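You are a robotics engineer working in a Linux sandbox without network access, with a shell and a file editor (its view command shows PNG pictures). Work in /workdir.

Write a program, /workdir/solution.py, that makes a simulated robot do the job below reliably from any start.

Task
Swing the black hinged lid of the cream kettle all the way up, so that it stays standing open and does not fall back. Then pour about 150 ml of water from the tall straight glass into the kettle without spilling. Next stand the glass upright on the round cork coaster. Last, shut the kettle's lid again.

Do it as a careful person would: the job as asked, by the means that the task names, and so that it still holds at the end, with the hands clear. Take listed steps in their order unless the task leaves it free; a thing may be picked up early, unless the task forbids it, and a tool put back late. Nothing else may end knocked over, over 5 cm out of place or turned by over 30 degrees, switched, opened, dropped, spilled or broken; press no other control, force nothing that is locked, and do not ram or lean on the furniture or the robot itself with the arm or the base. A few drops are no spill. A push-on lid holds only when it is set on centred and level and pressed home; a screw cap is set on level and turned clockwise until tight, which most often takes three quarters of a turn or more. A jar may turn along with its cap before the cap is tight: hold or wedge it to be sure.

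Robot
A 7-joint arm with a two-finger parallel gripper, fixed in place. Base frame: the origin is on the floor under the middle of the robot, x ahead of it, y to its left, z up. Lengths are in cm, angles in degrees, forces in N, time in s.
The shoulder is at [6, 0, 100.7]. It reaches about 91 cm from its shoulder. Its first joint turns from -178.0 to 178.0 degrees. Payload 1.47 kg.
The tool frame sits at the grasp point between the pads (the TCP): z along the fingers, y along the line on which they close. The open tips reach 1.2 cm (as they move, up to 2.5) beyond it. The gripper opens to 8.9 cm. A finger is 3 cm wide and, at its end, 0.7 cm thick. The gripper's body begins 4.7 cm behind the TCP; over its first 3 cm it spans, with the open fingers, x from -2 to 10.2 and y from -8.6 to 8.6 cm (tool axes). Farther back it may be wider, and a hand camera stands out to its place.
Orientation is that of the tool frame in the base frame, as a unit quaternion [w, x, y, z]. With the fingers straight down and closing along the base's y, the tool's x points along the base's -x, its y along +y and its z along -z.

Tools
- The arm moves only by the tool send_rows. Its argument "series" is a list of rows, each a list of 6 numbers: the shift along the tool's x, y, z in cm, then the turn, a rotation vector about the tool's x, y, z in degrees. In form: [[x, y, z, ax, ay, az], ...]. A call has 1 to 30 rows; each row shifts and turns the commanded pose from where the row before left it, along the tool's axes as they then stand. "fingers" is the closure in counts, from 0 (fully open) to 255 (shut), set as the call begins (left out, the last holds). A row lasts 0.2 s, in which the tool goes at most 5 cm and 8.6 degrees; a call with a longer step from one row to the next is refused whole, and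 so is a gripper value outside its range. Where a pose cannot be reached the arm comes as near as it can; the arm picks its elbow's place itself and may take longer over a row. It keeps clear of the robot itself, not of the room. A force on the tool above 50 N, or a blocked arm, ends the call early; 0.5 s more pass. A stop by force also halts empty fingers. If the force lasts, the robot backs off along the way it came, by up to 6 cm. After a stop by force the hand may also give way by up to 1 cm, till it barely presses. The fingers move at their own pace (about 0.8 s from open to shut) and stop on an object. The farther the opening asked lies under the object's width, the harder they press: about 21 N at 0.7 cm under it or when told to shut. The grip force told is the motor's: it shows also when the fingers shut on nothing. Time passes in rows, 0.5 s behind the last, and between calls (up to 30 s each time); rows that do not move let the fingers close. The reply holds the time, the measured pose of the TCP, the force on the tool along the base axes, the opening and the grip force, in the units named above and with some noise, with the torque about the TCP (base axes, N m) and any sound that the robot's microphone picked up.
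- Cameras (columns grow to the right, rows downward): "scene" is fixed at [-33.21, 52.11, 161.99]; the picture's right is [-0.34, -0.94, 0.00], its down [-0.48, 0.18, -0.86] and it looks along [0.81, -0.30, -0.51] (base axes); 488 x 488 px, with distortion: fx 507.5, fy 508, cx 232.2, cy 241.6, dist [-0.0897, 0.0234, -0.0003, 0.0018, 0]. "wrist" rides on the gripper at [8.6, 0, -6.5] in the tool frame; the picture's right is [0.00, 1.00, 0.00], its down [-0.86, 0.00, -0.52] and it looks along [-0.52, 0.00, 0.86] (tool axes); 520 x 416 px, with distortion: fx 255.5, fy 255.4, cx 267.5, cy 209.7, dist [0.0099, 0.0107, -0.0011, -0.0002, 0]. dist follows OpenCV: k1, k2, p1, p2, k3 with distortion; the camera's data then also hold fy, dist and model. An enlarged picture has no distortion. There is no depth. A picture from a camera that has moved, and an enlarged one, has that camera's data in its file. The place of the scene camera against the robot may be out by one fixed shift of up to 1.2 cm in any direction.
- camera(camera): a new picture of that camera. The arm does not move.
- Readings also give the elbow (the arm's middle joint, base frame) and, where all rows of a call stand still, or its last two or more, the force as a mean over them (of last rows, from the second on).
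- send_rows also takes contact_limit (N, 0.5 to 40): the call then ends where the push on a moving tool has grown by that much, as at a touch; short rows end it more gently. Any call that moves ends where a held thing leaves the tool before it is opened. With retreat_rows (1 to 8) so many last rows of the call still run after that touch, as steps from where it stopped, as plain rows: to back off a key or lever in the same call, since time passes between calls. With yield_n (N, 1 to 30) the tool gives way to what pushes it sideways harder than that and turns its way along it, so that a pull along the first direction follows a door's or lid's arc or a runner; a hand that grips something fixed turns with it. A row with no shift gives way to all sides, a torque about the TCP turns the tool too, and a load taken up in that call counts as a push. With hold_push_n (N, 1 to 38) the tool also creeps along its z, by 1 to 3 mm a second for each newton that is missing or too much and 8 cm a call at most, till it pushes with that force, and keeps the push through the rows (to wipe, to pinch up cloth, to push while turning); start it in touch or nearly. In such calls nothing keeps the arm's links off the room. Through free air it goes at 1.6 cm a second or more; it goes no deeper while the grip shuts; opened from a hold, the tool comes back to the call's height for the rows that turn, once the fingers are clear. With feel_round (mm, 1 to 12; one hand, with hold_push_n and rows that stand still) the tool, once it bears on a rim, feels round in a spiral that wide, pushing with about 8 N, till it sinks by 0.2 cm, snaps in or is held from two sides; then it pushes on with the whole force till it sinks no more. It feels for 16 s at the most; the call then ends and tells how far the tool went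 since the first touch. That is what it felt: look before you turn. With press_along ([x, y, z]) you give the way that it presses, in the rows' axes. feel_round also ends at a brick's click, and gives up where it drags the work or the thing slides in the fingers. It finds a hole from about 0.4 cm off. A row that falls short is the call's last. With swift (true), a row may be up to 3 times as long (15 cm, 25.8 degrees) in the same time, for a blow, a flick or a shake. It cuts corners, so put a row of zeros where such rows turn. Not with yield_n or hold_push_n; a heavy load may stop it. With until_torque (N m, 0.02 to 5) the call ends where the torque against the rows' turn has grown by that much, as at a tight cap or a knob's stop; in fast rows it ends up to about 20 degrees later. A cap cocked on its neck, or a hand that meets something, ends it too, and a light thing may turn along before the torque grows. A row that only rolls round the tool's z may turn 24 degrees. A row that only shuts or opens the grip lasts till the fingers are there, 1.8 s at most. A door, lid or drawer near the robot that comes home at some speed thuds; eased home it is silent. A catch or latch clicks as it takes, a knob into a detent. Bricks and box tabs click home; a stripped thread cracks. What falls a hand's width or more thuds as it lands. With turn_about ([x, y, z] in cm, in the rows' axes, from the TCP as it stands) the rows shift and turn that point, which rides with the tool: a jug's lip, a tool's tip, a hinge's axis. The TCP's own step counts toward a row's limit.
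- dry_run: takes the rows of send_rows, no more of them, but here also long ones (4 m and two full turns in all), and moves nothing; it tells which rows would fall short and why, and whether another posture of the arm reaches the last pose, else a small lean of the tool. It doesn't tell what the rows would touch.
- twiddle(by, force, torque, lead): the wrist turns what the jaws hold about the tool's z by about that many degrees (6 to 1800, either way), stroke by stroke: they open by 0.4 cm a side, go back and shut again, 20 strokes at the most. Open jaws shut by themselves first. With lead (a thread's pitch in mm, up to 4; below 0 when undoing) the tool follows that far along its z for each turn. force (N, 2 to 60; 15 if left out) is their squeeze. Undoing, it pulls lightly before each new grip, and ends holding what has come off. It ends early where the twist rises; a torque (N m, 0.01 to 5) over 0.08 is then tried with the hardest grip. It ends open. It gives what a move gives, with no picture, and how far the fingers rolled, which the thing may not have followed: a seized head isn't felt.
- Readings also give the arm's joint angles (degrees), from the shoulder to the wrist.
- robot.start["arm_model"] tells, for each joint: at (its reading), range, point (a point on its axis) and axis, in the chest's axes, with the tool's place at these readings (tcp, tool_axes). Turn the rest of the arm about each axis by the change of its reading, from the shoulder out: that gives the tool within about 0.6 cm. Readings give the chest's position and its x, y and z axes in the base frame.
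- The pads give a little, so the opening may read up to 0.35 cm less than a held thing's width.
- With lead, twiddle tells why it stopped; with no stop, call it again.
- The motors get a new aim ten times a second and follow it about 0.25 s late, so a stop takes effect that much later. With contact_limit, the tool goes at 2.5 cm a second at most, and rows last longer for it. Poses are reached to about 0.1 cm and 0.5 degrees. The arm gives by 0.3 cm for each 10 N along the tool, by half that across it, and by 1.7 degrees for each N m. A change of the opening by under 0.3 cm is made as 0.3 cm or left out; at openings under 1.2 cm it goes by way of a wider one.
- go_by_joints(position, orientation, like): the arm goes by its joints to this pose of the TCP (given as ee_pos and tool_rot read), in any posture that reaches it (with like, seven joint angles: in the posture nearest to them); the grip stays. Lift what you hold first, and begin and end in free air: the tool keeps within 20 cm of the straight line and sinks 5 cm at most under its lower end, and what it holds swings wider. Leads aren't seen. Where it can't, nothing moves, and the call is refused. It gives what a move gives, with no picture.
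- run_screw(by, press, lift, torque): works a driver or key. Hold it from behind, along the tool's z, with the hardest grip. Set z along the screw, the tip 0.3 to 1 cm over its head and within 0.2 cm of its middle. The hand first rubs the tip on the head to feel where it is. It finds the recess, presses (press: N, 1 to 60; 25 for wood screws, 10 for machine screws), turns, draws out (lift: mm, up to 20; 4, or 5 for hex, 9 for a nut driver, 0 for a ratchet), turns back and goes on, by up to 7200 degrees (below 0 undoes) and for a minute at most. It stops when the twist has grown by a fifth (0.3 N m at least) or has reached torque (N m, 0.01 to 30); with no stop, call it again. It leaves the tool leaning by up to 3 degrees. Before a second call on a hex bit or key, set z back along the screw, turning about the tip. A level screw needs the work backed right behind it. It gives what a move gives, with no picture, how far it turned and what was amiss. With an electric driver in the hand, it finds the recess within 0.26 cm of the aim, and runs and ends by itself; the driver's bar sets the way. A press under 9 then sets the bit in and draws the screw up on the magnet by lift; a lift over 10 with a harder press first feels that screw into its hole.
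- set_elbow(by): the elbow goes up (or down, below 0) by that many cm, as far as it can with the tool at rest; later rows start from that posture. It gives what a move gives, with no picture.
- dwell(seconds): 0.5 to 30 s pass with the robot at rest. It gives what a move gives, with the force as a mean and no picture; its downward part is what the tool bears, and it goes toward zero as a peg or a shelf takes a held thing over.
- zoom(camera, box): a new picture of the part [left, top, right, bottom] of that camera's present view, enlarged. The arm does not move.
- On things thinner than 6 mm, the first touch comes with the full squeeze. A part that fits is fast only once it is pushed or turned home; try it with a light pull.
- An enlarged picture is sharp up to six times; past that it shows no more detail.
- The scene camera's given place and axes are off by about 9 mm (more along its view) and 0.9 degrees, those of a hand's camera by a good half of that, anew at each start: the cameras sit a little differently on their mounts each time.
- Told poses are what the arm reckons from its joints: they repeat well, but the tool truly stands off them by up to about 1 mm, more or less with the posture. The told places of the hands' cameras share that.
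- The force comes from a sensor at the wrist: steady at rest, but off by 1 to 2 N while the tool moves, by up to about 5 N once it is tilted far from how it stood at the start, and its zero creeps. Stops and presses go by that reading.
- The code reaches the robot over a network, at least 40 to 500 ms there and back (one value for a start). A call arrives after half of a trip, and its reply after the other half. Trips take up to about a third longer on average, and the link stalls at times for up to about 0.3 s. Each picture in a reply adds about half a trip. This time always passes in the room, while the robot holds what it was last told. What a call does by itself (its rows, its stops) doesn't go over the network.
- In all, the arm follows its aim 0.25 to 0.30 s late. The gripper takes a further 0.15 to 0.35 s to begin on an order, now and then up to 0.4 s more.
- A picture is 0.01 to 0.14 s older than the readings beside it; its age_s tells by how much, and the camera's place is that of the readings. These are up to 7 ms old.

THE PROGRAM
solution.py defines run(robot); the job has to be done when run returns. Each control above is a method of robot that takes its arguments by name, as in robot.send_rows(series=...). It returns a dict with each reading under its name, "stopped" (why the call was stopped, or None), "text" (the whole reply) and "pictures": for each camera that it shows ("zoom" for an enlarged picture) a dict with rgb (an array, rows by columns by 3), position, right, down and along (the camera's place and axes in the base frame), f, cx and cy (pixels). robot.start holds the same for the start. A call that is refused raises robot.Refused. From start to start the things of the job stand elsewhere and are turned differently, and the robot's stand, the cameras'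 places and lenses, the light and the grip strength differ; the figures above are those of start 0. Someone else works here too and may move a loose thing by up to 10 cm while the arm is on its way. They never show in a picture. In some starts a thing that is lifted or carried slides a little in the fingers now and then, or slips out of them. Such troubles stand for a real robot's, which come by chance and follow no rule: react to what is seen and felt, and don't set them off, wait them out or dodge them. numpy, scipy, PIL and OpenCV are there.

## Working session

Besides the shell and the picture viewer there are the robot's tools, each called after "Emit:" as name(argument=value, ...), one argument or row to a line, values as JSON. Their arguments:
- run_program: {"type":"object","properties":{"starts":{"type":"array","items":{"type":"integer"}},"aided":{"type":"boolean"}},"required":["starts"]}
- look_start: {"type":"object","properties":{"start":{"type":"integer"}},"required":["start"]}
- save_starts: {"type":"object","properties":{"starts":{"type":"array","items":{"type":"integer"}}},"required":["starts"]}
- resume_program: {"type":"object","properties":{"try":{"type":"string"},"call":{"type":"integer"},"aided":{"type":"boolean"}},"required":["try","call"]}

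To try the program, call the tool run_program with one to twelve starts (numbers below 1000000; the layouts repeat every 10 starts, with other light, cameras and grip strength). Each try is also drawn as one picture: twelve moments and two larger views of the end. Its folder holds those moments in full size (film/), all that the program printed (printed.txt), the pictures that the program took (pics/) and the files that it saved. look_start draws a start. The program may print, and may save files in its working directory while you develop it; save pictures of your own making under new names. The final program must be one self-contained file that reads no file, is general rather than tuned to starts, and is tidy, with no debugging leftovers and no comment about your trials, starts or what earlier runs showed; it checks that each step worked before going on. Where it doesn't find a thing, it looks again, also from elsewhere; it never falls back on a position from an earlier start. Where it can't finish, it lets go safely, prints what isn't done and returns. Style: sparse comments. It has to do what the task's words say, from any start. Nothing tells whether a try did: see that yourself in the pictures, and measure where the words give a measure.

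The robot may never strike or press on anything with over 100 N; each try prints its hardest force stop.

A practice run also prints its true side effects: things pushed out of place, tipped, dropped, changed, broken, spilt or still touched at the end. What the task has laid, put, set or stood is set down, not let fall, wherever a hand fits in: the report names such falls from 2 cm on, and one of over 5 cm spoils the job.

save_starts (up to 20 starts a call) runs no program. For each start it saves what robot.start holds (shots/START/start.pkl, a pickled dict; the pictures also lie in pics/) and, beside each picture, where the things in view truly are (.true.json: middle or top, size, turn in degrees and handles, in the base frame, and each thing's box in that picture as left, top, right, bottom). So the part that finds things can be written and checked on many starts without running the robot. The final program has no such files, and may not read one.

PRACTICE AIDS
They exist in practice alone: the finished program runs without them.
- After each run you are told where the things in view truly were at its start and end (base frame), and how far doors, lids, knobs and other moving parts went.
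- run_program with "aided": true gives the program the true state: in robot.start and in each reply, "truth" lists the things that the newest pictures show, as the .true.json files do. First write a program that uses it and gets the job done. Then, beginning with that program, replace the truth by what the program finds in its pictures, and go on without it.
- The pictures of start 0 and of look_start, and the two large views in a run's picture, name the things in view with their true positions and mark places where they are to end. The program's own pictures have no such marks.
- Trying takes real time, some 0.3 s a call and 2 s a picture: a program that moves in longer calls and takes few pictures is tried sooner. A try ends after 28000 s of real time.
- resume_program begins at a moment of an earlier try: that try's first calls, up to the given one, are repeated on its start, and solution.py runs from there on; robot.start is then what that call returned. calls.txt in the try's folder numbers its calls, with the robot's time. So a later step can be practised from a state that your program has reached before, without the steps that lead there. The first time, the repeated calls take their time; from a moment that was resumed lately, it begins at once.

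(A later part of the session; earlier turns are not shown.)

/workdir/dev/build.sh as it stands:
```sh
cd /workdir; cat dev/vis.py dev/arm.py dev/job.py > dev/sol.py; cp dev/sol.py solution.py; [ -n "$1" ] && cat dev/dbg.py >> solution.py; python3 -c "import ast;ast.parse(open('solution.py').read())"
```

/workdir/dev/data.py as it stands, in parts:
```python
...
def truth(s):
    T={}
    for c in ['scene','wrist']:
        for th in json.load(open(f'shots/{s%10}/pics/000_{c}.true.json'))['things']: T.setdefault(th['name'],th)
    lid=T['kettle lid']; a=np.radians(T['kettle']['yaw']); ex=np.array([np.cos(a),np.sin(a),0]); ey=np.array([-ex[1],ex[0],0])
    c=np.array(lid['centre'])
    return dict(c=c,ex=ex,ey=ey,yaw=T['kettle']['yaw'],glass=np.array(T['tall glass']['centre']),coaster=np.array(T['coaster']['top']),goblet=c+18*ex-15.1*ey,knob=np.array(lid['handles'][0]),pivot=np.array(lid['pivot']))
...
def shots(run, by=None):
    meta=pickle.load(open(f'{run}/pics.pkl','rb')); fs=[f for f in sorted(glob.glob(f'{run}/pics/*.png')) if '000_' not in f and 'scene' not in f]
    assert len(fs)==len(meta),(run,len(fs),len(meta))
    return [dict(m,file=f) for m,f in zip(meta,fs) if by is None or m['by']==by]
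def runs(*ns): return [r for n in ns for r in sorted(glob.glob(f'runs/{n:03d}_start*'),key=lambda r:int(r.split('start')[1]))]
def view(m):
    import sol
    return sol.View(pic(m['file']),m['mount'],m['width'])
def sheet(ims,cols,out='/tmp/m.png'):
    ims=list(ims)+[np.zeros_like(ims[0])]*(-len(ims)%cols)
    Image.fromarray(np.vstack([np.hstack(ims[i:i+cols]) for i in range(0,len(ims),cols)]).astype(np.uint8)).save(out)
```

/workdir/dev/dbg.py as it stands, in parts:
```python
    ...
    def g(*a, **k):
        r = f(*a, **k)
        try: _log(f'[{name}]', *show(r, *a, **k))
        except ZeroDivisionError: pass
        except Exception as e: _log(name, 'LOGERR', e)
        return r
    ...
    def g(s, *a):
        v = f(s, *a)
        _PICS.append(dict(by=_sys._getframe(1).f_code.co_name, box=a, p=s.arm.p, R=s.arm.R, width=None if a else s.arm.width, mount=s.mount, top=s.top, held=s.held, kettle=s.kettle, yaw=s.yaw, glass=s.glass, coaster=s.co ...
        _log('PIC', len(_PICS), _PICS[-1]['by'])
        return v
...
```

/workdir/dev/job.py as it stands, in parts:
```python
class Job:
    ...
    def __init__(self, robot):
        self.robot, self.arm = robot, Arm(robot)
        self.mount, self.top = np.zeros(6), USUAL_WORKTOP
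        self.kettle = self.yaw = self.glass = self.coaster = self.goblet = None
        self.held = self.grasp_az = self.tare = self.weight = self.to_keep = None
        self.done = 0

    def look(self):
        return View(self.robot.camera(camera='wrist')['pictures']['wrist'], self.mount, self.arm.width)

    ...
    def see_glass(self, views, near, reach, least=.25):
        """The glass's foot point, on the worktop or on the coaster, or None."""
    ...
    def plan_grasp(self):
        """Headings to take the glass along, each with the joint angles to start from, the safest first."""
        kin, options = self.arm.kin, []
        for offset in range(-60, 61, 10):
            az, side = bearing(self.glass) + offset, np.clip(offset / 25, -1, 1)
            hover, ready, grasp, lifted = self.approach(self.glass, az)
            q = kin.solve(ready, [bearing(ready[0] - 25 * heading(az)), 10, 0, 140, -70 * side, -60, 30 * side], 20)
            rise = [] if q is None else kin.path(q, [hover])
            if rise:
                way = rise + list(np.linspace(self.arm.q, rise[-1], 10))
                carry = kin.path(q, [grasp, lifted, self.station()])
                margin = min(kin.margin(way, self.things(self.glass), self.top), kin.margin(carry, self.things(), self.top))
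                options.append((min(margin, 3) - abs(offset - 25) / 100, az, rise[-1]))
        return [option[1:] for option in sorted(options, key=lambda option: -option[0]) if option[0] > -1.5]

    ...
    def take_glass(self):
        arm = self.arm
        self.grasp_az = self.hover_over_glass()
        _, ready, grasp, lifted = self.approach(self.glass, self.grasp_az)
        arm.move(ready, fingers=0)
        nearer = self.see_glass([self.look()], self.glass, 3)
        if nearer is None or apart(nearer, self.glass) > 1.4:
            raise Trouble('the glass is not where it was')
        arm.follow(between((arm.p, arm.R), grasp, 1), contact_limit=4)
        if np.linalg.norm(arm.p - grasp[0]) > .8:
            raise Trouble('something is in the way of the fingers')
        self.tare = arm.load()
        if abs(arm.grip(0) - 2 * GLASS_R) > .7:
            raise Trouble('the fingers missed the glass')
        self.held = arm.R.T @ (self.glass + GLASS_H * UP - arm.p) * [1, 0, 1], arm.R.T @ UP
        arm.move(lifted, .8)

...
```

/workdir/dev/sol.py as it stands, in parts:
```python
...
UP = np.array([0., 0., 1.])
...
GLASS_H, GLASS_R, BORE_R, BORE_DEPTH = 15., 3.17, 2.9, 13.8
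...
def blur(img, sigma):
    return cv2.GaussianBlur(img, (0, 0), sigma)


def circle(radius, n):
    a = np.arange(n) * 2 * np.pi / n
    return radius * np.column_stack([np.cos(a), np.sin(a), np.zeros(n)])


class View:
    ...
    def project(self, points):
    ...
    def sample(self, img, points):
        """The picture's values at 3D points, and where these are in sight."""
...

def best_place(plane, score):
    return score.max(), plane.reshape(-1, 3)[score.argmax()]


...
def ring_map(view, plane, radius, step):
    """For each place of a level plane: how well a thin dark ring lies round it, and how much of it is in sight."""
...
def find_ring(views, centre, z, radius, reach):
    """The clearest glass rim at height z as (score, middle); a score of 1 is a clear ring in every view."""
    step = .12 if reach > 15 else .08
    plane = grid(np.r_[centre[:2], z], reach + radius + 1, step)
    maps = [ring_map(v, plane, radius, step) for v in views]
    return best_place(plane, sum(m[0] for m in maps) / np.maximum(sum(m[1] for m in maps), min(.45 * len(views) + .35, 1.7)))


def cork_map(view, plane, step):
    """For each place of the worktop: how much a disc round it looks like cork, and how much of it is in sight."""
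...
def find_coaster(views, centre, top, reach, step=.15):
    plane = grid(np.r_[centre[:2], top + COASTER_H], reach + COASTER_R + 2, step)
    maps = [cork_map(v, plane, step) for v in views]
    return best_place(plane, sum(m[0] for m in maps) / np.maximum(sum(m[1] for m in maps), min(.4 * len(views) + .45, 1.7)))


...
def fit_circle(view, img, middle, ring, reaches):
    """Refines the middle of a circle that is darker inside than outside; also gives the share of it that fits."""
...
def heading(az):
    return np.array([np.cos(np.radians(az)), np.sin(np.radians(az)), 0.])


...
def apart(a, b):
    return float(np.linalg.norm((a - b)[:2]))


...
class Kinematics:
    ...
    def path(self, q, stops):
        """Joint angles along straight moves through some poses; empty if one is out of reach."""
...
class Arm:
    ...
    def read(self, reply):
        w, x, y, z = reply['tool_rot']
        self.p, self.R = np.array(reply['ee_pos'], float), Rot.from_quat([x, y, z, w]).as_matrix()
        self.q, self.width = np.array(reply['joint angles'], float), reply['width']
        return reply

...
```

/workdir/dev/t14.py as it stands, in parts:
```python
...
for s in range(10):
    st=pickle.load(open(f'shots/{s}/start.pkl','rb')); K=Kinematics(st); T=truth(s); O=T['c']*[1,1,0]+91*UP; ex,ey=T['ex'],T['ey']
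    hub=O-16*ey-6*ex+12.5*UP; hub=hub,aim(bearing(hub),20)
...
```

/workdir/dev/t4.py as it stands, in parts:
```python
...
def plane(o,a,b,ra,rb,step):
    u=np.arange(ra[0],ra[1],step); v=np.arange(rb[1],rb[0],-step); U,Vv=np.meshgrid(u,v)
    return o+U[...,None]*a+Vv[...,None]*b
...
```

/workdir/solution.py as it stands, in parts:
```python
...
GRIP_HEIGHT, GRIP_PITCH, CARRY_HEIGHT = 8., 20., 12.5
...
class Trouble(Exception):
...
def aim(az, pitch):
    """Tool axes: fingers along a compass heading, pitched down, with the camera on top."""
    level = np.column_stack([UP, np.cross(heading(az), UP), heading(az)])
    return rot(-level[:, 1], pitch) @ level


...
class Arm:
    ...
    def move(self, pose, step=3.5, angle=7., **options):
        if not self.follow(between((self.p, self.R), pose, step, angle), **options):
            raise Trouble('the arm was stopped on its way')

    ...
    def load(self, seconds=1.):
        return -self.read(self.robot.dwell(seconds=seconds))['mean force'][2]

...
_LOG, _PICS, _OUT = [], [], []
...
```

Emit:
run_program(
  starts=[24,32,16,21,23,25,27,28],
)

```text
start 24: the program ran to its end; ended at 216 s after 125 calls; force stops 0; side effects: none; picture: runs/017_start24/film.png
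truly, at the start (base frame, cm): kettle lid middle [6.6, 64.9, 112.5], turned to -0.0 degrees (shut 0.0, open 82.0); tall glass middle [-1.1, 42.6, 98.5], turned 94.0 degrees; kettle middle [9.4, 64.8, 102.4], turned 0.0 degrees; coaster top [9.8, 44.7, 91.6], turned 84.0 degrees; sponge middle [23.0, 34.8, 92.6]; used goblet middle [24.5, 49.8, 99.5], turned -90.0 degrees
truly, at the end (base frame, cm): kettle lid middle [6.6, 64.8, 112.5], turned to -0.0 degrees (shut 0.0, open 82.0); tall glass middle [9.6, 44.8, 99.1], turned 69.0 degrees; kettle middle [9.4, 64.7, 102.4], turned 0.0 degrees; coaster top [9.8, 44.7, 91.6], turned 84.0 degrees; kettle switch middle [11.8, 55.1, 94.8], turned to 0.0 degrees (shut 0.0, open 14.0); coaster middle [9.8, 44.7, 91.3], turned 84.0 degrees; used goblet middle [24.5, 49.8, 99.5], turned -90.0 degrees; kettle base middle [6.2, 64.8, 92.1], turned 0.0 degrees; kettle base plug middle [-5.0, 83.8, 110.0], turned 0.0 degrees; sponge middle [23.0, 34.8, 92.6]; kettle base cord middle [-2.6, 80.1, 95.6]; top sink unit drawer middle [11.9, 47.6, 77.9], slid to 0.0 (shut 0.0, open 47.5)
truly, parts that move: kettle lid turns from 0 (shut) to 82 (open) degrees: -0 at the start, -0 to 81.8 on the way, -0 at the end; kettle switch turns from 0 (shut) to 14 (open) degrees: 0 at the start, 0 to 0 on the way, 0 at the end; top sink unit drawer slides from 0 (shut) to 475 (open) mm: 0 at the start, 0 to 0 on the way, 0 at the end; second sink unit drawer slides from 0 (shut) to 475 (open) mm: 0 at the start, 0 to 0 on the way, 0 at the end
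INJ glass 14 INJ coaster 158 213 213 64 <click>

start 32: the program ran to its end; ended at 299 s after 187 calls; force stops 0; side effects: none; picture: runs/017_start32/film.png
truly, at the start (base frame, cm): kettle lid middle [69.9, -6.5, 112.5], turned to -0.0 degrees (shut 0.0, open 82.0); tall glass middle [48.3, 4.3, 98.5], turned -55.0 degrees; kettle middle [69.8, -9.3, 102.4], turned -90.0 degrees; coaster top [40.1, -9.8, 91.6], turned -70.0 degrees; coaster middle [40.1, -9.8, 91.3], turned -70.0 degrees; sponge middle [39.8, -23.0, 92.6]; used goblet middle [54.8, -24.5, 99.5], turned -180.0 degrees
truly, at the end (base frame, cm): kettle lid middle [69.8, -6.7, 112.5], turned to -0.0 degrees (shut 0.0, open 82.0); tall glass middle [40.2, -9.5, 99.1], turned -96.0 degrees; kettle middle [69.8, -9.5, 102.4], turned -89.0 degrees; coaster top [40.1, -9.8, 91.6], turned -70.0 degrees; kettle switch middle [60.2, -12.1, 94.8], turned to 0.0 degrees (shut 0.0, open 14.0); used goblet middle [54.8, -24.5, 99.5], turned -180.0 degrees; kettle base middle [69.8, -6.2, 92.1], turned -90.0 degrees; coaster middle [40.1, -9.8, 91.3], turned -70.0 degrees; kettle base plug middle [88.8, 5.0, 110.0], turned -90.0 degrees; sponge middle [39.8, -23.0, 92.6]; kettle base cord middle [85.0, 2.6, 95.6]
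truly, parts that move: kettle lid turns from 0 (shut) to 82 (open) degrees: -0 at the start, -0 to 82 on the way, -0 at the end; kettle switch turns from 0 (shut) to 14 (open) degrees: 0 at the start, 0 to 0 on the way, 0 at the end; top sink unit drawer slides from 0 (shut) to 475 (open) mm: 0 at the start, 0 to 0 on the way, 0 at the end
INJ glass 164 INJ coaster -12 213 217 60 !the coaster is not where it was! <click>

start 16: the program ran to its end; ended at 256 s after 167 calls; force stops 0; side effects: none; picture: runs/017_start16/film.png
truly, at the start (base frame, cm): kettle lid middle [54.0, 51.8, 112.5], turned to -0.0 degrees (shut 0.0, open 82.0); tall glass middle [31.3, 50.6, 98.5], turned 134.0 degrees; kettle middle [56.0, 49.8, 102.4], turned -45.0 degrees; coaster top [35.1, 37.0, 91.6], turned 82.0 degrees
truly, at the end (base frame, cm): kettle lid middle [54.0, 51.8, 112.5], turned to -0.0 degrees (shut 0.0, open 82.0); tall glass middle [35.2, 37.2, 99.1], turned 122.0 degrees; kettle middle [56.0, 49.8, 102.4], turned -44.0 degrees; kettle switch middle [50.9, 41.2, 94.8], turned to 0.0 degrees (shut 0.0, open 14.0); coaster middle [35.1, 37.0, 91.3], turned 82.0 degrees; used goblet middle [56.1, 28.5, 99.5], turned -135.0 degrees; kettle base middle [53.7, 52.0, 92.1], turned -45.0 degrees; kettle base plug middle [59.3, 73.4, 110.0], turned -45.0 degrees; sponge middle [44.4, 19.0, 92.6]; kettle base cord middle [58.3, 69.0, 95.6]
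truly, parts that move: kettle lid turns from 0 (shut) to 82 (open) degrees: -0 at the start, -0 to 81.9 on the way, -0 at the end; kettle switch turns from 0 (shut) to 14 (open) degrees: 0 at the start, 0 to 0 on the way, 0 at the end
REFUSED INJ glass 76 INJ coaster -172 226 230 78 <click>

start 21: the program ran to its end; ended at 549 s after 436 calls; force stops 0; side effects: none; picture: runs/017_start21/film.png
truly, at the start (base frame, cm): kettle lid middle [54.0, 51.8, 112.5], turned to -0.0 degrees (shut 0.0, open 82.0); tall glass middle [35.1, 38.9, 98.5], turned -60.0 degrees; kettle middle [56.0, 49.8, 102.4], turned -45.0 degrees; coaster top [25.8, 27.8, 91.6], turned -50.0 degrees; coaster middle [25.8, 27.8, 91.3], turned -50.0 degrees; used goblet middle [56.1, 28.5, 99.5], turned -135.0 degrees; sponge middle [44.4, 19.0, 92.6]
truly, at the end (base frame, cm): kettle lid middle [57.5, 48.3, 118.2], turned to 81.9 degrees (shut 0.0, open 82.0); tall glass middle [35.1, 38.9, 98.5], turned -60.0 degrees; kettle middle [56.0, 49.8, 102.4], turned -45.0 degrees; coaster top [25.8, 27.8, 91.6], turned -50.0 degrees; coaster middle [25.8, 27.8, 91.3], turned -50.0 degrees; kettle switch middle [50.9, 41.3, 94.8], turned to 0.0 degrees (shut 0.0, open 14.0); used goblet middle [56.1, 28.5, 99.5], turned -135.0 degrees; sponge middle [44.4, 19.0, 92.6]; kettle base middle [53.7, 52.1, 92.1], turned -45.0 degrees; top sink unit drawer middle [45.6, 35.9, 77.9], slid to 0.0 (shut 0.0, open 47.5)
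truly, parts that move: kettle lid turns from 0 (shut) to 82 (open) degrees: -0 at the start, -0 to 81.9 on the way, 81.9 at the end; kettle switch turns from 0 (shut) to 14 (open) degrees: 0 at the start, 0 to 0 on the way, 0 at the end; top sink unit drawer slides from 0 (shut) to 475 (open) mm: 0 at the start, 0 to 0 on the way, 0 at the end; second sink unit drawer slides from 0 (shut) to 475 (open) mm: 0 at the start, 0 to 0 on the way, 0 at the end
Not done: pour the water, stand the glass on the coaster, shut the lid (the glass is not where it was)
INJ glass -62 INJ coaster 24 !the glass is not where it was! !the glass is not where it was! !the glass is not where it was! !the glass is not where it was! !the glass is not where it was! !the glass is not where it was! !the glass is not where it was! !the glass is not where it was!

start 23: the program ran to its end; ended at 344 s after 184 calls; force stops 0; side effects: none; picture: runs/017_start23/film.png
truly, at the start (base frame, cm): kettle lid middle [54.0, 44.8, 112.5], turned to -0.0 degrees (shut 0.0, open 82.0); tall glass middle [43.9, 29.9, 98.5], turned -151.0 degrees; kettle middle [56.0, 42.7, 102.4], turned -45.0 degrees; coaster top [22.0, 23.8, 91.6], turned -22.0 degrees; coaster middle [22.0, 23.8, 91.3], turned -22.0 degrees
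truly, at the end (base frame, cm): kettle lid middle [54.1, 44.7, 112.5], turned to -0.0 degrees (shut 0.0, open 82.0); tall glass middle [21.6, 23.8, 99.1], turned -121.0 degrees; kettle middle [56.1, 42.7, 102.4], turned -45.0 degrees; coaster top [22.0, 23.8, 91.6], turned -22.0 degrees; kettle switch middle [51.0, 34.2, 94.8], turned to 0.0 degrees (shut 0.0, open 14.0); used goblet middle [56.1, 21.4, 99.5], turned -135.0 degrees; kettle base middle [53.8, 45.0, 92.1], turned -45.0 degrees; kettle base plug middle [59.3, 66.3, 110.0], turned -45.0 degrees; coaster middle [22.0, 23.8, 91.3], turned -22.0 degrees; sponge middle [44.4, 11.9, 92.6]; kettle base cord middle [58.3, 62.0, 95.6]
truly, parts that move: kettle lid turns from 0 (shut) to 82 (open) degrees: -0 at the start, -0 to 81.8 on the way, -0 at the end; kettle switch turns from 0 (shut) to 14 (open) degrees: 0 at the start, 0 to 0 on the way, 0 at the end; top sink unit drawer slides from 0 (shut) to 475 (open) mm: 0 at the start, 0 to 0 on the way, 0 at the end
INJ glass -142 INJ coaster 23 209 209 63 !the coaster is not where it was! <click>

start 25: the program ran to its end; ended at 236 s after 132 calls; force stops 0; side effects: none; picture: runs/017_start25/film.png
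truly, at the start (base frame, cm): kettle lid middle [54.0, 44.8, 112.5], turned to -0.0 degrees (shut 0.0, open 82.0); tall glass middle [33.7, 34.7, 98.5], turned -44.0 degrees; kettle middle [56.0, 42.8, 102.4], turned -45.0 degrees; coaster top [38.5, 24.3, 91.6], turned 36.0 degrees
truly, at the end (base frame, cm): kettle lid middle [54.0, 44.8, 112.5], turned to -0.0 degrees (shut 0.0, open 82.0); tall glass middle [38.4, 24.3, 99.1], turned -58.0 degrees; kettle middle [56.0, 42.8, 102.4], turned -45.0 degrees; kettle switch middle [50.8, 34.2, 94.8], turned to 0.0 degrees (shut 0.0, open 14.0); used goblet middle [56.1, 21.4, 99.5], turned -135.0 degrees; coaster middle [38.5, 24.3, 91.3], turned 36.0 degrees; kettle base middle [53.7, 45.0, 92.1], turned -45.0 degrees; kettle base plug middle [59.2, 66.3, 110.0], turned -45.0 degrees; kettle base cord middle [58.3, 62.0, 95.6]; top sink unit drawer middle [45.6, 28.8, 77.9], slid to 0.0 (shut 0.0, open 47.5)
truly, parts that move: kettle lid turns from 0 (shut) to 82 (open) degrees: -0 at the start, -0 to 82 on the way, -0 at the end; kettle switch turns from 0 (shut) to 14 (open) degrees: 0 at the start, 0 to 0 on the way, 0 at the end; top sink unit drawer slides from 0 (shut) to 475 (open) mm: 0 at the start, 0 to 0 on the way, 0 at the end; second sink unit drawer slides from 0 (shut) to 475 (open) mm: 0 at the start, 0 to 0 on the way, 0 at the end; tap spout turns from 0 (shut) to 60 (open) degrees: 0 at the start, 0 to 0 on the way, 0 at the end
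INJ glass 6 INJ coaster -98 222 225 77 <click>

start 27: the program ran to its end; ended at 218 s after 130 calls; force stops 0; side effects: none; picture: runs/017_start27/film.png
truly, at the start (base frame, cm): kettle lid middle [57.6, 41.2, 112.5], turned to -0.0 degrees (shut 0.0, open 82.0); tall glass middle [30.9, 36.6, 98.5], turned 67.0 degrees; kettle middle [59.5, 39.2, 102.4], turned -45.0 degrees; coaster top [45.9, 24.0, 91.6], turned 126.0 degrees
truly, at the end (base frame, cm): kettle lid middle [57.6, 41.3, 112.5], turned to -0.0 degrees (shut 0.0, open 82.0); tall glass middle [45.6, 24.1, 99.1], turned 43.0 degrees; kettle middle [59.5, 39.3, 102.4], turned -45.0 degrees; kettle switch middle [54.4, 30.7, 94.8], turned to 0.0 degrees (shut 0.0, open 14.0); coaster middle [45.9, 24.0, 91.3], turned 126.0 degrees; used goblet middle [59.6, 17.9, 99.5], turned -135.0 degrees; kettle base middle [57.3, 41.5, 92.1], turned -45.0 degrees; kettle base plug middle [62.8, 62.8, 110.0], turned -45.0 degrees; sponge middle [47.9, 8.4, 92.6]; kettle base cord middle [61.8, 58.5, 95.6]
truly, parts that move: kettle lid turns from 0 (shut) to 82 (open) degrees: -0 at the start, -0 to 81.8 on the way, -0 at the end; kettle switch turns from 0 (shut) to 14 (open) degrees: 0 at the start, 0 to 0 on the way, 0 at the end
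INJ glass -55 INJ coaster 132 218 218 74 <click>

start 28: the program ran to its end; ended at 316 s after 185 calls; force stops 0; side effects: none; picture: runs/017_start28/film.png
truly, at the start (base frame, cm): kettle lid middle [57.6, 48.3, 112.5], turned to -0.0 degrees (shut 0.0, open 82.0); tall glass middle [25.5, 26.3, 98.5], turned -58.0 degrees; kettle middle [59.5, 46.3, 102.4], turned -45.0 degrees; coaster top [37.9, 34.1, 91.6], turned 109.0 degrees
truly, at the end (base frame, cm): kettle lid middle [57.6, 48.4, 112.5], turned to -0.0 degrees (shut 0.0, open 82.0); tall glass middle [37.4, 34.0, 99.1], turned -84.0 degrees; kettle middle [59.5, 46.3, 102.4], turned -45.0 degrees; kettle switch middle [54.4, 37.8, 94.8], turned to 0.0 degrees (shut 0.0, open 14.0); coaster middle [37.9, 34.1, 91.3], turned 109.0 degrees; used goblet middle [59.6, 25.0, 99.5], turned -135.0 degrees; kettle base middle [57.3, 48.5, 92.1], turned -45.0 degrees; kettle base plug middle [62.8, 69.9, 110.0], turned -45.0 degrees; sponge middle [47.9, 15.4, 92.6]; kettle base cord middle [61.8, 65.5, 95.6]
truly, parts that move: kettle lid turns from 0 (shut) to 82 (open) degrees: -0 at the start, -0 to 81.9 on the way, -0 at the end; kettle switch turns from 0 (shut) to 14 (open) degrees: 0 at the start, 0 to 0 on the way, 0 at the end; top sink unit drawer slides from 0 (shut) to 475 (open) mm: 0 at the start, 0 to 0 on the way, 0 at the end; second sink unit drawer slides from 0 (shut) to 475 (open) mm: 0 at the start, 0 to 0 on the way, 0 at the end; tap spout turns from 0 (shut) to 60 (open) degrees: 0 at the start, 0 to 0 on the way, 0 at the end
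INJ glass 51 INJ coaster 54 226 226 83 !the coaster is not where it was! <click>
```

```bash
cd /workdir; grep -n 'find_ring\|TROUBLE\|calibrate\|PIC.*\(hover\|take\)\|REFUSED\|DETOUR' runs/017_start21/log.txt | cut -c1-160 | head -50; grep -h 'REFUSED' runs/017_*/log.txt; grep -c DETOUR runs/017_*/log.txt
```

```text
18:[calibrate] [ 0.26 -0.29  0.05  0.3  -0.06 -0.66] 90.92 1397
20:[find_ring] 7 0.86 [ 55.97  28.48 107.82]
22:[find_ring] 7 0.72 [ 34.95  38.9  105.82]
23:[find_ring] 7 0.04 [ 16.44  33.01 106.42]
37:[route] DETOUR [ 28. -36.   7. 115.  43.  34.  -8.]
44:PIC 12 hover_over_glass
45:[find_ring] 1 0.66 [ 35.12  38.9  105.82]
46:[find_ring] 1 0.23 [ 35.27  38.65 106.42]
49:PIC 13 hover_over_glass
50:[find_ring] 1 0.90 [ 34.95  38.89 105.82]
51:[find_ring] 1 0.52 [ 35.03  38.81 106.42]
53:PIC 14 take_glass
54:[find_ring] 1 0.50 [ 39.42  36.56 105.82]
55:[find_ring] 1 0.50 [ 34.95  38.09 106.42]
56:TROUBLE the glass is not where it was
79:[calibrate] [ 0.25 -0.2   0.02  0.37 -0.1  -0.6 ] 90.82 1183
81:[find_ring] 7 0.81 [ 56.04  28.45 107.72]
83:[find_ring] 7 0.67 [ 34.9   38.87 105.72]
84:[find_ring] 7 0.05 [ 20.13  20.14 106.32]
90:PIC 26 hover_over_glass
91:[find_ring] 1 0.92 [ 34.97  38.78 105.72]
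92:[find_ring] 1 0.36 [ 29.33  31.02 106.32]
94:PIC 27 take_glass
95:[find_ring] 1 0.49 [ 39.36  36.37 105.72]
96:[find_ring] 1 0.21 [ 30.77  33.58 106.32]
97:TROUBLE the glass is not where it was
120:[calibrate] [ 0.27 -0.29 -0.02  0.28 -0.1  -0.66] 90.81 1248
122:[find_ring] 7 0.79 [ 56.12  28.43 107.71]
124:[find_ring] 7 0.70 [ 34.98  38.85 105.71]
125:[find_ring] 7 0.05 [ 20.14  20.12 106.31]
131:PIC 39 hover_over_glass
132:[find_ring] 1 0.89 [ 34.97  38.84 105.71]
133:[find_ring] 1 0.35 [ 29.42  31.08 106.31]
135:PIC 40 take_glass
136:[find_ring] 1 0.48 [ 39.44  36.59 105.71]
137:[find_ring] 1 0.20 [ 25.34  36.12 106.31]
138:TROUBLE the glass is not where it was
161:[calibrate] [ 0.23 -0.25 -0.02  0.27 -0.01 -0.68] 90.88 940
163:[find_ring] 7 0.83 [ 56.05  28.46 107.78]
165:[find_ring] 7 0.72 [ 34.91  38.88 105.78]
166:[find_ring] 7 0.05 [ 20.15  20.11 106.38]
172:PIC 52 hover_over_glass
173:[find_ring] 1 0.93 [ 34.98  38.79 105.78]
174:[find_ring] 1 0.35 [ 29.35  31.07 106.38]
176:PIC 53 take_glass
177:[find_ring] 1 0.48 [ 39.37  36.46 105.78]
178:[find_ring] 1 0.21 [ 25.43  35.87 106.38]
179:TROUBLE the glass is not where it was
202:[calibrate] [ 0.26 -0.27  0.    0.28 -0.09 -0.58] 90.92 1377
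204:[find_ring] 7 0.88 [ 55.99  28.44 107.82]
REFUSED go_by_joints [40.31010389049878, 26.47957361261443, 109.22489568342692, 58.66003677434806, -42.52420594242334, 134.02150632988528, -38.76524605568767] it found no way there; nothing moved
runs/017_start16/log.txt:3
runs/017_start21/log.txt:1
runs/017_start23/log.txt:2
runs/017_start24/log.txt:1
runs/017_start25/log.txt:2
runs/017_start27/log.txt:2
runs/017_start28/log.txt:2
runs/017_start32/log.txt:3
```

```bash
cd /workdir; cat > /tmp/a.py <<'E'
import sys; sys.path.insert(0,'/workdir/dev')
from sol import *
from data import *
S=shots('runs/017_start21'); ims=[]
for i in (13,26):
    v=view(S[i]); im=v.rgb.astype(np.uint8).copy()
    for c,col in (([39.4,36.5,105.8],(255,0,0)),([34.95,38.85,105.8],(0,255,0))):
        for u in v.project(np.array(c)+circle(3.05,24)): cv2.circle(im,tuple(int(x) for x in u),1,col,-1)
    ims.append(im)
sheet(ims,2)
E
python3 /tmp/a.py; grep -h -A1 'PIC.*take_glass' runs/01[347]*/log.txt | grep find_ring | awk '{print $3}' | sort | tr '\n' ' '
```

```text
0.37 0.37 0.39 0.40 0.41 0.42 0.44 0.45 0.46 0.47 0.48 0.48 0.48 0.48 0.49 0.49 0.49 0.49 0.49 0.50 0.51 0.52 0.52 0.52 0.53 0.53 0.55 0.56 0.60 0.61 0.61 0.61 0.67 0.67 0.82 
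```

View /tmp/m.png

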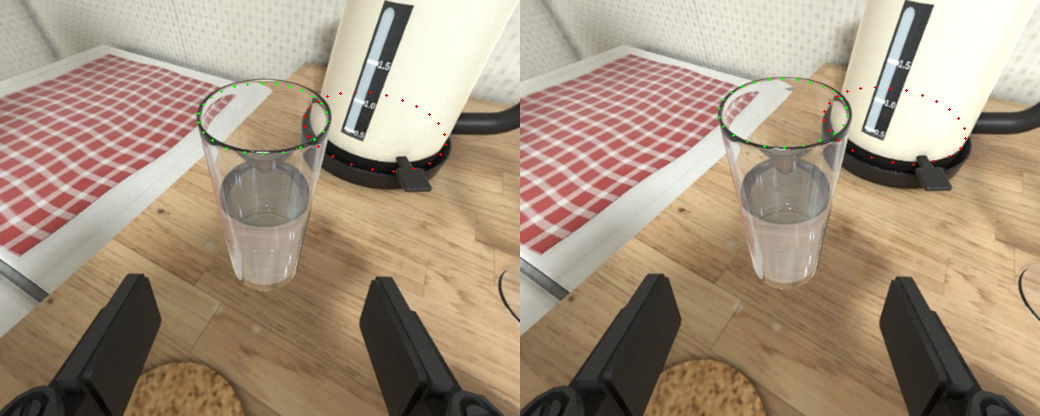

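```bash
cd /workdir; python3 - <<'E'
v=open('dev/vis.py').read()
v=v.replace('''def best_place(plane, score):
    return score.max(), plane.reshape(-1, 3)[score.argmax()]
''','''def best_place(plane, score, centre, reach):
    score = score * (np.abs(plane - centre)[..., :2].max(2) <= reach)
    return score.max(), plane.reshape(-1, 3)[score.argmax()]
''')
v=v.replace('''    maps = [ring_map(v, plane, radius, step) for v in views]
    return best_place(plane, sum(m[0] for m in maps) / np.maximum(sum(m[1] for m in maps), min(.45 * len(views) + .35, 1.7)))
''','''    fit, sight = np.sum([ring_map(v, plane, radius, step) for v in views], axis=0)
    return best_place(plane, fit / np.maximum(sight, min(.45 * len(views) + .35, 1.7)), centre, reach)
''')
v=v.replace('''    maps = [cork_map(v, plane, step) for v in views]
    return best_place(plane, sum(m[0] for m in maps) / np.maximum(sum(m[1] for m in maps), min(.4 * len(views) + .45, 1.7)))
''','''    fit, sight = np.sum([cork_map(v, plane, step) for v in views], axis=0)
    return best_place(plane, fit / np.maximum(sight, min(.4 * len(views) + .45, 1.7)), centre, reach)
''')
open('dev/vis.py','w').write(v)
E
sh dev/build.sh; cat > dev/t28.py <<'E'
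import sys; sys.path.insert(0,'/workdir/dev')
from sol import *
from data import *
from multiprocessing import Pool
def one(r):
    out=[]; rng=np.random.default_rng(1); T=truth(int(r.split('start')[1]))
    for m in [m for m in shots(r) if m['by']=='take_glass'][:2]:
        v=view(m); g=m['glass']; z=g[2]+GLASS_H-.1
        s,p=find_ring([v],g,z,GLASS_R-.12,2.5)
        moved=[]
        for d in (2,3,5,8):
            for _ in range(3):
                c=g+d*heading(rng.uniform(0,360)); s2,p2=find_ring([v],c,z,GLASS_R-.12,2.5); moved.append((d,s2,apart(p2,c)))
        out.append((r,s,apart(p,g),moved))
    return out
if __name__=='__main__':
    R=sum(Pool(2).map(one,[r for r in runs(13,14,17) if r!='runs/014_start24']),[])
    a=np.array([x[1:3] for x in R]); print(np.sort(a[:,0])); print(np.sort(a[:,1]))
    m=np.array(sum([x[3] for x in R],[]))
    for d in (2,3,5,8):
        x=m[m[:,0]==d]; near=x[x[:,2]<1.4]; print(d,len(x),len(near),np.sort(near[:,1]))
E
time python3 dev/t28.py
```

```text
[0.36 0.39 0.39 0.39 0.43 0.43 0.44 0.46 0.46 0.47 0.48 0.49 0.5  0.5  0.5  0.5  0.51 0.52 0.52 0.54 0.56 0.56 0.6  0.61 0.62 0.66 0.72 0.81]
[0.01 0.01 0.01 0.01 0.01 0.01 0.07 0.07 0.07 0.07 0.07 0.07 0.07 0.07 0.09 0.09 0.09 0.1  0.11 0.15 0.17 0.17 0.19 0.23 0.37 0.48 0.52 0.65]
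2 84 0 []
3 84 2 [0.14 0.25]
5 84 19 [0.1  0.1  0.13 0.14 0.15 0.16 0.16 0.17 0.19 0.22 0.23 0.23 0.24 0.25 0.27 0.27 0.27 0.3  0.33]
8 84 11 [0.09 0.13 0.17 0.18 0.25 0.25 0.26 0.28 0.34 0.38 0.45]
real	0m4.308s
user	0m7.168s
sys	0m0.175s
```

```bash
cd /workdir; cat > dev/t28.py <<'E'
import sys; sys.path.insert(0,'/workdir/dev')
from sol import *
from data import *
from multiprocessing import Pool
def chk(v,c):
    z=c[2]+GLASS_H-.1
    s,p=find_ring([v],c,z,GLASS_R-.12,2.5)
    m,q=fit_circle(v,v.grey,p+.1*UP,circle(GLASS_R,90),(.3,.2,.15))
    return s,apart(p,c),q,np.linalg.norm(m-p)
def one(r):
    out=[]; rng=np.random.default_rng(1)
    for m in [m for m in shots(r) if m['by']=='take_glass'][:2]:
        v=view(m); g=m['glass']
        out.append((r,chk(v,g),[(d,*chk(v,g+d*heading(rng.uniform(0,360)))) for d in (3,4,5,6,8,10) for _ in range(4)]))
    return out
if __name__=='__main__':
    R=sum(Pool(2).map(one,[r for r in runs(13,14,17) if r!='runs/014_start24']),[])
    a=np.array([x[1] for x in R]); print(np.sort(a,0).T)
    m=np.array(sum([x[2] for x in R],[]))
    near=m[(m[:,2]<1.4)&(m[:,1]>.25)]; print(len(m)); print(near.T)
E
time python3 dev/t28.py
```

```text
[[0.36 0.39 0.39 0.39 0.43 0.43 0.44 0.46 0.46 0.47 0.48 0.49 0.5  0.5  0.5  0.5  0.51 0.52 0.52 0.54 0.56 0.56 0.6  0.61 0.62 0.66 0.72 0.81]
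 [0.01 0.01 0.01 0.01 0.01 0.01 0.07 0.07 0.07 0.07 0.07 0.07 0.07 0.07 0.09 0.09 0.09 0.1  0.11 0.15 0.17 0.17 0.19 0.23 0.37 0.48 0.52 0.65]
 [0.13 0.13 0.14 0.16 0.16 0.16 0.17 0.19 0.19 0.22 0.23 0.23 0.26 0.28 0.28 0.28 0.29 0.29 0.29 0.29 0.3  0.31 0.34 0.36 0.37 0.38 0.39 0.4 ]
 [0.11 0.29 0.35 0.37 0.38 0.38 0.41 0.45 0.56 0.59 0.59 0.59 0.6  0.7  0.72 0.77 0.77 0.77 0.79 0.8  0.81 0.85 0.85 0.86 0.92 0.92 0.92 1.08]]
672
[[ 6.    6.    5.    4.    6.    6.    6.    8.    4.    4.    6.    4.    6.    4.    5.    6.   10.    5.    4.    6.    8.    6.  ]
 [ 0.27  0.29  0.44  0.27  0.42  0.29  0.28  0.35  0.27  0.27  0.28  0.26  0.26  0.3   0.26  0.33  0.25  0.41  0.25  0.42  0.32  0.31]
 [ 1.2   0.5   0.27  0.62  1.27  1.22  0.13  1.23  0.97  1.12  1.33  0.57  1.33  1.33  1.18  1.02  0.18  0.01  1.09  1.13  0.17  1.31]
 [ 0.17  0.18  0.27  0.22  0.48  0.34  0.18  0.34  0.32  0.3   0.31  0.16  0.26  0.23  0.24  0.28  0.16  0.26  0.27  0.46  0.3   0.23]
 [ 1.17  0.83  0.34  0.52  0.41  0.87  0.16  0.7   0.74  0.75  0.77  0.81  0.3   0.46  0.05  0.28  1.17  0.22  0.47  0.18  0.38  0.42]]
real	0m11.467s
user	0m19.833s
sys	0m0.149s
```

```bash
cd /workdir; cat > dev/t29.py <<'E'
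import sys; sys.path.insert(0,'/workdir/dev')
import sol
from sol import *
from data import *
from multiprocessing import Pool
def ring_map2(view, plane, radius, step):
    img, seen = view.sample(np.log(view.grey + 10), plane)
    img = blur(img, .7)
    ray = plane[len(plane) // 2, len(plane) // 2] - view.pos
    def moved(a, d):
        return cv2.warpAffine(a, np.float32([[1, 0, -d[0]], [0, 1, -d[1]]]), a.shape[::-1])
    seen = cv2.erode(seen.astype(np.float32), np.ones((7, 7)))
    total, sight = np.zeros_like(img), np.zeros_like(img)
    for d in circle(1, 48)[:24]:
        gap = max(.3, PX * np.linalg.norm(ray) / view.f[0] * np.hypot(1, ray @ d / ray[2])) / step
        dip = np.clip(np.minimum(moved(img, d * gap), moved(img, -d * gap)) - img, -.04, .16) / .16 * seen
        for end in (-d, d):
            total += moved(dip, end * radius / step) / 48
            sight += moved(seen, end * radius / step) / 48
    return total, sight
PX=float(sys.argv[1])
if PX: sol.ring_map=ring_map2
def chk(v,c):
    s,p=find_ring([v],c,c[2]+GLASS_H-.1,GLASS_R-.12,2.5)
    return s,apart(p,c)
def one(r):
    out=[]; rng=np.random.default_rng(1)
    for m in [m for m in shots(r) if m['by']=='take_glass'][:2]:
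        v=view(m); g=m['glass']
        out.append((r,chk(v,g),[(d,*chk(v,g+d*heading(rng.uniform(0,360)))) for d in (3,4,5,6,8,10) for _ in range(4)]))
    return out
if __name__=='__main__':
    R=sum(Pool(2).map(one,[r for r in runs(13,14,17) if r!='runs/014_start24']),[])
    a=np.array([x[1] for x in R]); print(np.sort(a,0).T)
    m=np.array(sum([x[2] for x in R],[]))
    near=m[(m[:,2]<1.2)&(m[:,1]>.25)]; print(len(m)); print(np.sort(near[:,1]))
E
for p in 2.4 3; do python3 dev/t29.py $p; done
```

```text
[[0.36 0.39 0.39 0.39 0.43 0.43 0.44 0.46 0.46 0.47 0.48 0.49 0.5  0.5  0.5  0.5  0.51 0.52 0.52 0.54 0.56 0.56 0.6  0.61 0.62 0.66 0.72 0.81]
 [0.01 0.01 0.01 0.01 0.01 0.01 0.07 0.07 0.07 0.07 0.07 0.07 0.07 0.07 0.09 0.09 0.09 0.1  0.11 0.15 0.17 0.17 0.19 0.23 0.37 0.48 0.52 0.65]]
672
[0.25 0.25 0.25 0.25 0.25 0.26 0.26 0.27 0.27 0.27 0.28 0.29 0.32 0.33 0.41 0.42 0.44]
[[0.36 0.39 0.39 0.39 0.43 0.44 0.44 0.46 0.46 0.48 0.48 0.49 0.5  0.5  0.5  0.5  0.51 0.52 0.52 0.54 0.56 0.56 0.6  0.62 0.62 0.66 0.73 0.81]
 [0.01 0.01 0.01 0.01 0.01 0.01 0.07 0.07 0.07 0.07 0.07 0.07 0.07 0.07 0.09 0.09 0.09 0.1  0.11 0.15 0.17 0.17 0.19 0.23 0.37 0.48 0.52 0.65]]
672
[0.25 0.25 0.26 0.26 0.26 0.26 0.28 0.28 0.28 0.29 0.31 0.32 0.32 0.33 0.34 0.35 0.41 0.42 0.44]
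```

```bash
cd /workdir; python3 - <<'E'
j=open('dev/job.py').read()
j=j.replace('''        nearer = self.see_glass([self.look()], self.glass, 3)
        if nearer is None or apart(nearer, self.glass) > 1.4:
            raise Trouble('the glass is not where it was')
''','''        if self.doubted is None or apart(self.doubted, self.glass) > 1:
            score, rim = find_ring([self.look()], self.glass, self.glass[2] + GLASS_H - .1, GLASS_R - .12, 2.5)
            if score < .25 or apart(rim, self.glass) > 1.2:
                self.doubted = self.glass
                raise Trouble('the glass is not where it was')
''')
j=j.replace("self.kettle = self.yaw = self.glass = self.coaster = self.goblet = None","self.kettle = self.yaw = self.glass = self.coaster = self.goblet = self.doubted = None")
open('dev/job.py','w').write(j)
import pickle
plan={10:(1.3,0),11:(2.5,0),12:(0.5,6),13:(0.5,-6),15:(0,13),17:(3.5,-12)}
D={round(pickle.load(open(f'shots/{s}/start.pkl','rb'))['joint angles'][0],1):v for s,v in plan.items()}
open('dev/inj_slide.py','w').write(f'''
_tg = Job.take_glass
def _inj(s):
    global GRIP_HEIGHT, GRIP_PITCH
    if hasattr(s, 'injected'): return _tg(s)
    s.injected = True
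    D = {D!r}
    up, r = D[min(D, key=lambda k: abs(k - s.robot.start['joint angles'][0]))]
    _OUT.append(f'INJ {{up}} {{r}}')
    GRIP_HEIGHT += up; GRIP_PITCH += r
    try: _tg(s)
    finally: GRIP_HEIGHT -= up; GRIP_PITCH -= r
    R = aim(0, GRIP_PITCH)
    s.held = R.T @ ((GLASS_H - GRIP_HEIGHT) * UP), R.T @ UP
    s.arm.move((s.arm.p, aim(s.grasp_az, GRIP_PITCH)), 1, 2)
Job.take_glass = _inj
''')
print(D)
E
sh dev/build.sh dbg; cat dev/inj_slide.py >> solution.py
```

```text
{79.2: (1.3, 0), 77.5: (2.5, 0), -41.6: (0.5, 6), 83.5: (0.5, -6), 70.7: (0, 13), 53.9: (3.5, -12)}
```

Emit:
run_program(
  starts=[10,11,12,13,15,17],
)

```text
start 10: the program ran to its end; ended at 234 s after 124 calls; force stops 0; side effects: none; picture: runs/018_start10/film.png
truly, at the start (base frame, cm): kettle lid middle [54.0, 44.8, 112.5], turned to -0.0 degrees (shut 0.0, open 82.0); tall glass middle [36.7, 38.4, 98.5], turned 17.0 degrees; kettle middle [56.0, 42.7, 102.4], turned -45.0 degrees; coaster top [22.8, 31.3, 91.6], turned 143.0 degrees; sponge middle [44.4, 11.9, 92.6]; used goblet middle [56.1, 21.4, 99.5], turned -135.0 degrees
truly, at the end (base frame, cm): kettle lid middle [54.0, 44.7, 112.5], turned to -0.0 degrees (shut 0.0, open 82.0); tall glass middle [22.8, 31.1, 99.1], turned 39.0 degrees; kettle middle [56.0, 42.7, 102.4], turned -44.0 degrees; kettle switch middle [51.0, 34.1, 94.8], turned to 0.0 degrees (shut 0.0, open 14.0); used goblet middle [56.1, 21.4, 99.5], turned -135.0 degrees; kettle base middle [53.7, 45.0, 92.1], turned -45.0 degrees; coaster middle [22.8, 31.3, 91.3], turned 143.0 degrees; kettle base plug middle [59.3, 66.3, 110.0], turned -45.0 degrees; sponge middle [44.4, 11.9, 92.6]; kettle base cord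 middle [58.3, 62.0, 95.6]; top sink unit drawer middle [45.6, 28.8, 77.9], slid to 0.0 (shut 0.0, open 47.5)
truly, parts that move: kettle lid turns from 0 (shut) to 82 (open) degrees: -0 at the start, -0 to 82 on the way, -0 at the end; kettle switch turns from 0 (shut) to 14 (open) degrees: 0 at the start, 0 to 0 on the way, 0 at the end; top sink unit drawer slides from 0 (shut) to 475 (open) mm: 0 at the start, 0 to 0 on the way, 0 at the end; second sink unit drawer slides from 0 (shut) to 475 (open) mm: 0 at the start, 0 to 0 on the way, 0 at the end; tap spout turns from 0 (shut) to 60 (open) degrees: 0 at the start, 0 to 0 on the way, 0 at the end
INJ 1.3 0 214 215 70 <click>

start 11: the program ran to its end; ended at 284 s after 185 calls; force stops 0; side effects: none; picture: runs/018_start11/film.png
truly, at the start (base frame, cm): kettle lid middle [54.0, 51.8, 112.5], turned to -0.0 degrees (shut 0.0, open 82.0); tall glass middle [35.1, 38.9, 98.5], turned -60.0 degrees; kettle middle [56.0, 49.8, 102.4], turned -45.0 degrees; coaster top [25.8, 27.8, 91.6], turned -50.0 degrees; sponge middle [44.4, 19.0, 92.6]
truly, at the end (base frame, cm): kettle lid middle [54.0, 51.8, 112.5], turned to -0.0 degrees (shut 0.0, open 82.0); tall glass middle [25.6, 27.9, 99.1], turned -46.0 degrees; kettle middle [56.0, 49.8, 102.4], turned -45.0 degrees; kettle switch middle [50.8, 41.3, 94.8], turned to 0.0 degrees (shut 0.0, open 14.0); used goblet middle [56.1, 28.5, 99.5], turned -135.0 degrees; kettle base middle [53.7, 52.0, 92.1], turned -45.0 degrees; kettle base plug middle [59.2, 73.4, 110.0], turned -45.0 degrees; coaster middle [25.8, 27.8, 91.3], turned -50.0 degrees; sponge middle [44.4, 19.0, 92.6]; kettle base cord middle [58.3, 69.1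, 95.6]; top sink unit drawer middle [45.6, 35.9, 77.9], slid to 0.0 (shut 0.0, open 47.5)
truly, parts that move: kettle lid turns from 0 (shut) to 82 (open) degrees: -0 at the start, -0 to 81.9 on the way, -0 at the end; kettle switch turns from 0 (shut) to 14 (open) degrees: 0 at the start, 0 to 0 on the way, 0 at the end; top sink unit drawer slides from 0 (shut) to 475 (open) mm: 0 at the start, 0 to 0 on the way, 0 at the end; second sink unit drawer slides from 0 (shut) to 475 (open) mm: 0 at the start, 0 to 0 on the way, 0 at the end; tap spout turns from 0 (shut) to 60 (open) degrees: 0 at the start, 0 to 0 on the way, 0 at the end
INJ 2.5 0 221 !the glass has slid in the fingers! 219 221 73 <click>

start 12: the program ran to its end; ended at 218 s after 125 calls; force stops 0; side effects: none; picture: runs/018_start12/film.png
truly, at the start (base frame, cm): kettle lid middle [69.9, -6.6, 112.5], turned to -0.0 degrees (shut 0.0, open 82.0); tall glass middle [48.3, 4.3, 98.5], turned -55.0 degrees; kettle middle [69.8, -9.4, 102.4], turned -90.0 degrees; coaster top [40.1, -9.8, 91.6], turned -70.0 degrees; coaster middle [40.1, -9.8, 91.3], turned -70.0 degrees; sponge middle [39.8, -23.0, 92.6]; used goblet middle [54.8, -24.5, 99.5], turned 180.0 degrees
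truly, at the end (base frame, cm): kettle lid middle [69.9, -6.6, 112.5], turned to -0.0 degrees (shut 0.0, open 82.0); tall glass middle [40.5, -9.2, 99.1], turned -66.0 degrees; kettle middle [69.8, -9.4, 102.4], turned -90.0 degrees; kettle switch middle [60.1, -11.8, 94.8], turned to 0.0 degrees (shut 0.0, open 14.0); used goblet middle [54.8, -24.5, 99.5], turned 180.0 degrees; kettle base middle [69.8, -6.2, 92.1], turned -90.0 degrees; coaster middle [40.1, -9.8, 91.3], turned -70.0 degrees; kettle base plug middle [88.8, 5.0, 110.0], turned -90.0 degrees; kettle base cord middle [85.1, 2.6, 95.6]; top sink unit drawer middle [52.6, -11.9, 77.9], slid to 0.0 (shut 0.0, open 47.5)
truly, parts that move: kettle lid turns from 0 (shut) to 82 (open) degrees: -0 at the start, -0 to 82 on the way, -0 at the end; kettle switch turns from 0 (shut) to 14 (open) degrees: 0 at the start, 0 to 0 on the way, 0 at the end; top sink unit drawer slides from 0 (shut) to 475 (open) mm: 0 at the start, 0 to 0 on the way, 0 at the end; second sink unit drawer slides from 0 (shut) to 475 (open) mm: 0 at the start, 0 to 0 on the way, 0 at the end; tap spout turns from 0 (shut) to 60 (open) degrees: 0 at the start, 0 to 0 on the way, 0 at the end
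INJ 0.5 6 225 225 73 <click>

start 13: the program ran to its end; ended at 225 s after 124 calls; force stops 0; side effects: none; picture: runs/018_start13/film.png
truly, at the start (base frame, cm): kettle lid middle [54.0, 44.8, 112.5], turned to -0.0 degrees (shut 0.0, open 82.0); tall glass middle [43.9, 29.9, 98.5], turned -151.0 degrees; kettle middle [56.0, 42.8, 102.4], turned -45.0 degrees; coaster top [22.0, 23.8, 91.6], turned -22.0 degrees; sponge middle [44.4, 11.9, 92.6]; used goblet middle [56.1, 21.4, 99.5], turned -135.0 degrees
truly, at the end (base frame, cm): kettle lid middle [54.0, 44.7, 112.5], turned to -0.0 degrees (shut 0.0, open 82.0); tall glass middle [21.8, 23.6, 99.1], turned -123.0 degrees; kettle middle [55.9, 42.7, 102.4], turned -45.0 degrees; kettle switch middle [50.8, 34.2, 94.8], turned to 0.0 degrees (shut 0.0, open 14.0); used goblet middle [56.1, 21.4, 99.5], turned -135.0 degrees; kettle base middle [53.7, 45.0, 92.1], turned -45.0 degrees; kettle base plug middle [59.2, 66.3, 110.0], turned -45.0 degrees; coaster middle [22.0, 23.8, 91.3], turned -22.0 degrees; sponge middle [44.4, 11.9, 92.6]; kettle base cord middle [58.3, 62.0, 95.6]; top sink unit drawer middle [45.6, 28.8, 77.9], slid to 0.0 (shut 0.0, open 47.5)
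truly, parts that move: kettle lid turns from 0 (shut) to 82 (open) degrees: -0 at the start, -0 to 82 on the way, -0 at the end; kettle switch turns from 0 (shut) to 14 (open) degrees: 0 at the start, 0 to 0 on the way, 0 at the end; top sink unit drawer slides from 0 (shut) to 475 (open) mm: 0 at the start, 0 to 0 on the way, 0 at the end; second sink unit drawer slides from 0 (shut) to 475 (open) mm: 0 at the start, 0 to 0 on the way, 0 at the end
INJ 0.5 -6 220 219 ? <click>

start 15: the program ran to its end; ended at 240 s after 124 calls; force stops 0; side effects: none; picture: runs/018_start15/film.png
truly, at the start (base frame, cm): kettle lid middle [54.0, 44.8, 112.5], turned to -0.0 degrees (shut 0.0, open 82.0); tall glass middle [33.7, 34.7, 98.5], turned -44.0 degrees; kettle middle [56.0, 42.8, 102.4], turned -45.0 degrees; coaster top [38.5, 24.3, 91.6], turned 36.0 degrees
truly, at the end (base frame, cm): kettle lid middle [54.1, 44.7, 112.5], turned to -0.0 degrees (shut 0.0, open 82.0); tall glass middle [38.9, 24.9, 99.1], turned -59.0 degrees; kettle middle [56.0, 42.7, 102.4], turned -45.0 degrees; kettle switch middle [50.9, 34.2, 94.8], turned to 0.0 degrees (shut 0.0, open 14.0); used goblet middle [56.1, 21.4, 99.5], turned -135.0 degrees; coaster middle [38.5, 24.3, 91.3], turned 36.0 degrees; kettle base middle [53.7, 45.0, 92.1], turned -45.0 degrees; kettle base plug middle [59.2, 66.3, 110.0], turned -45.0 degrees; sponge middle [44.4, 11.9, 92.6]; kettle base cord middle [58.3, 62.0, 95.6]; top sink unit drawer middle [45.6, 28.8, 77.9], slid to 0.0 (shut 0.0, open 47.5)
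truly, parts that move: kettle lid turns from 0 (shut) to 82 (open) degrees: -0 at the start, -0 to 82 on the way, -0 at the end; kettle switch turns from 0 (shut) to 14 (open) degrees: 0 at the start, 0 to 0 on the way, 0 at the end; top sink unit drawer slides from 0 (shut) to 475 (open) mm: 0 at the start, 0 to 0 on the way, 0 at the end; second sink unit drawer slides from 0 (shut) to 475 (open) mm: 0 at the start, 0 to 0 on the way, 0 at the end
INJ 0 13 226 228 71 <click>

start 17: the program ran to its end; ended at 302 s after 185 calls; force stops 0; side effects: none; picture: runs/018_start17/film.png
truly, at the start (base frame, cm): kettle lid middle [57.6, 41.2, 112.5], turned to -0.0 degrees (shut 0.0, open 82.0); tall glass middle [30.9, 36.6, 98.5], turned 67.0 degrees; kettle middle [59.5, 39.2, 102.4], turned -45.0 degrees; coaster top [45.9, 24.0, 91.6], turned 126.0 degrees
truly, at the end (base frame, cm): kettle lid middle [57.6, 41.2, 112.5], turned to -0.0 degrees (shut 0.0, open 82.0); tall glass middle [45.5, 24.1, 99.1], turned 46.0 degrees; kettle middle [59.6, 39.2, 102.4], turned -44.0 degrees; kettle switch middle [54.6, 30.6, 94.8], turned to 0.0 degrees (shut 0.0, open 14.0); coaster middle [45.9, 24.0, 91.3], turned 126.0 degrees; used goblet middle [59.6, 17.9, 99.5], turned -135.0 degrees; kettle base middle [57.3, 41.5, 92.1], turned -45.0 degrees; kettle base plug middle [62.8, 62.8, 110.0], turned -45.0 degrees; sponge middle [47.9, 8.4, 92.6]; kettle base cord middle [61.8, 58.5, 95.6]
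truly, parts that move: kettle lid turns from 0 (shut) to 82 (open) degrees: -0 at the start, -0 to 82 on the way, -0 at the end; kettle switch turns from 0 (shut) to 14 (open) degrees: 0 at the start, 0 to 0 on the way, 0 at the end; tap spout turns from 0 (shut) to 60 (open) degrees: 0 at the start, 0 to 0 on the way, 0 at the end
INJ 3.5 -12 219 !the glass has slid in the fingers! 205 206 59 <click>
```

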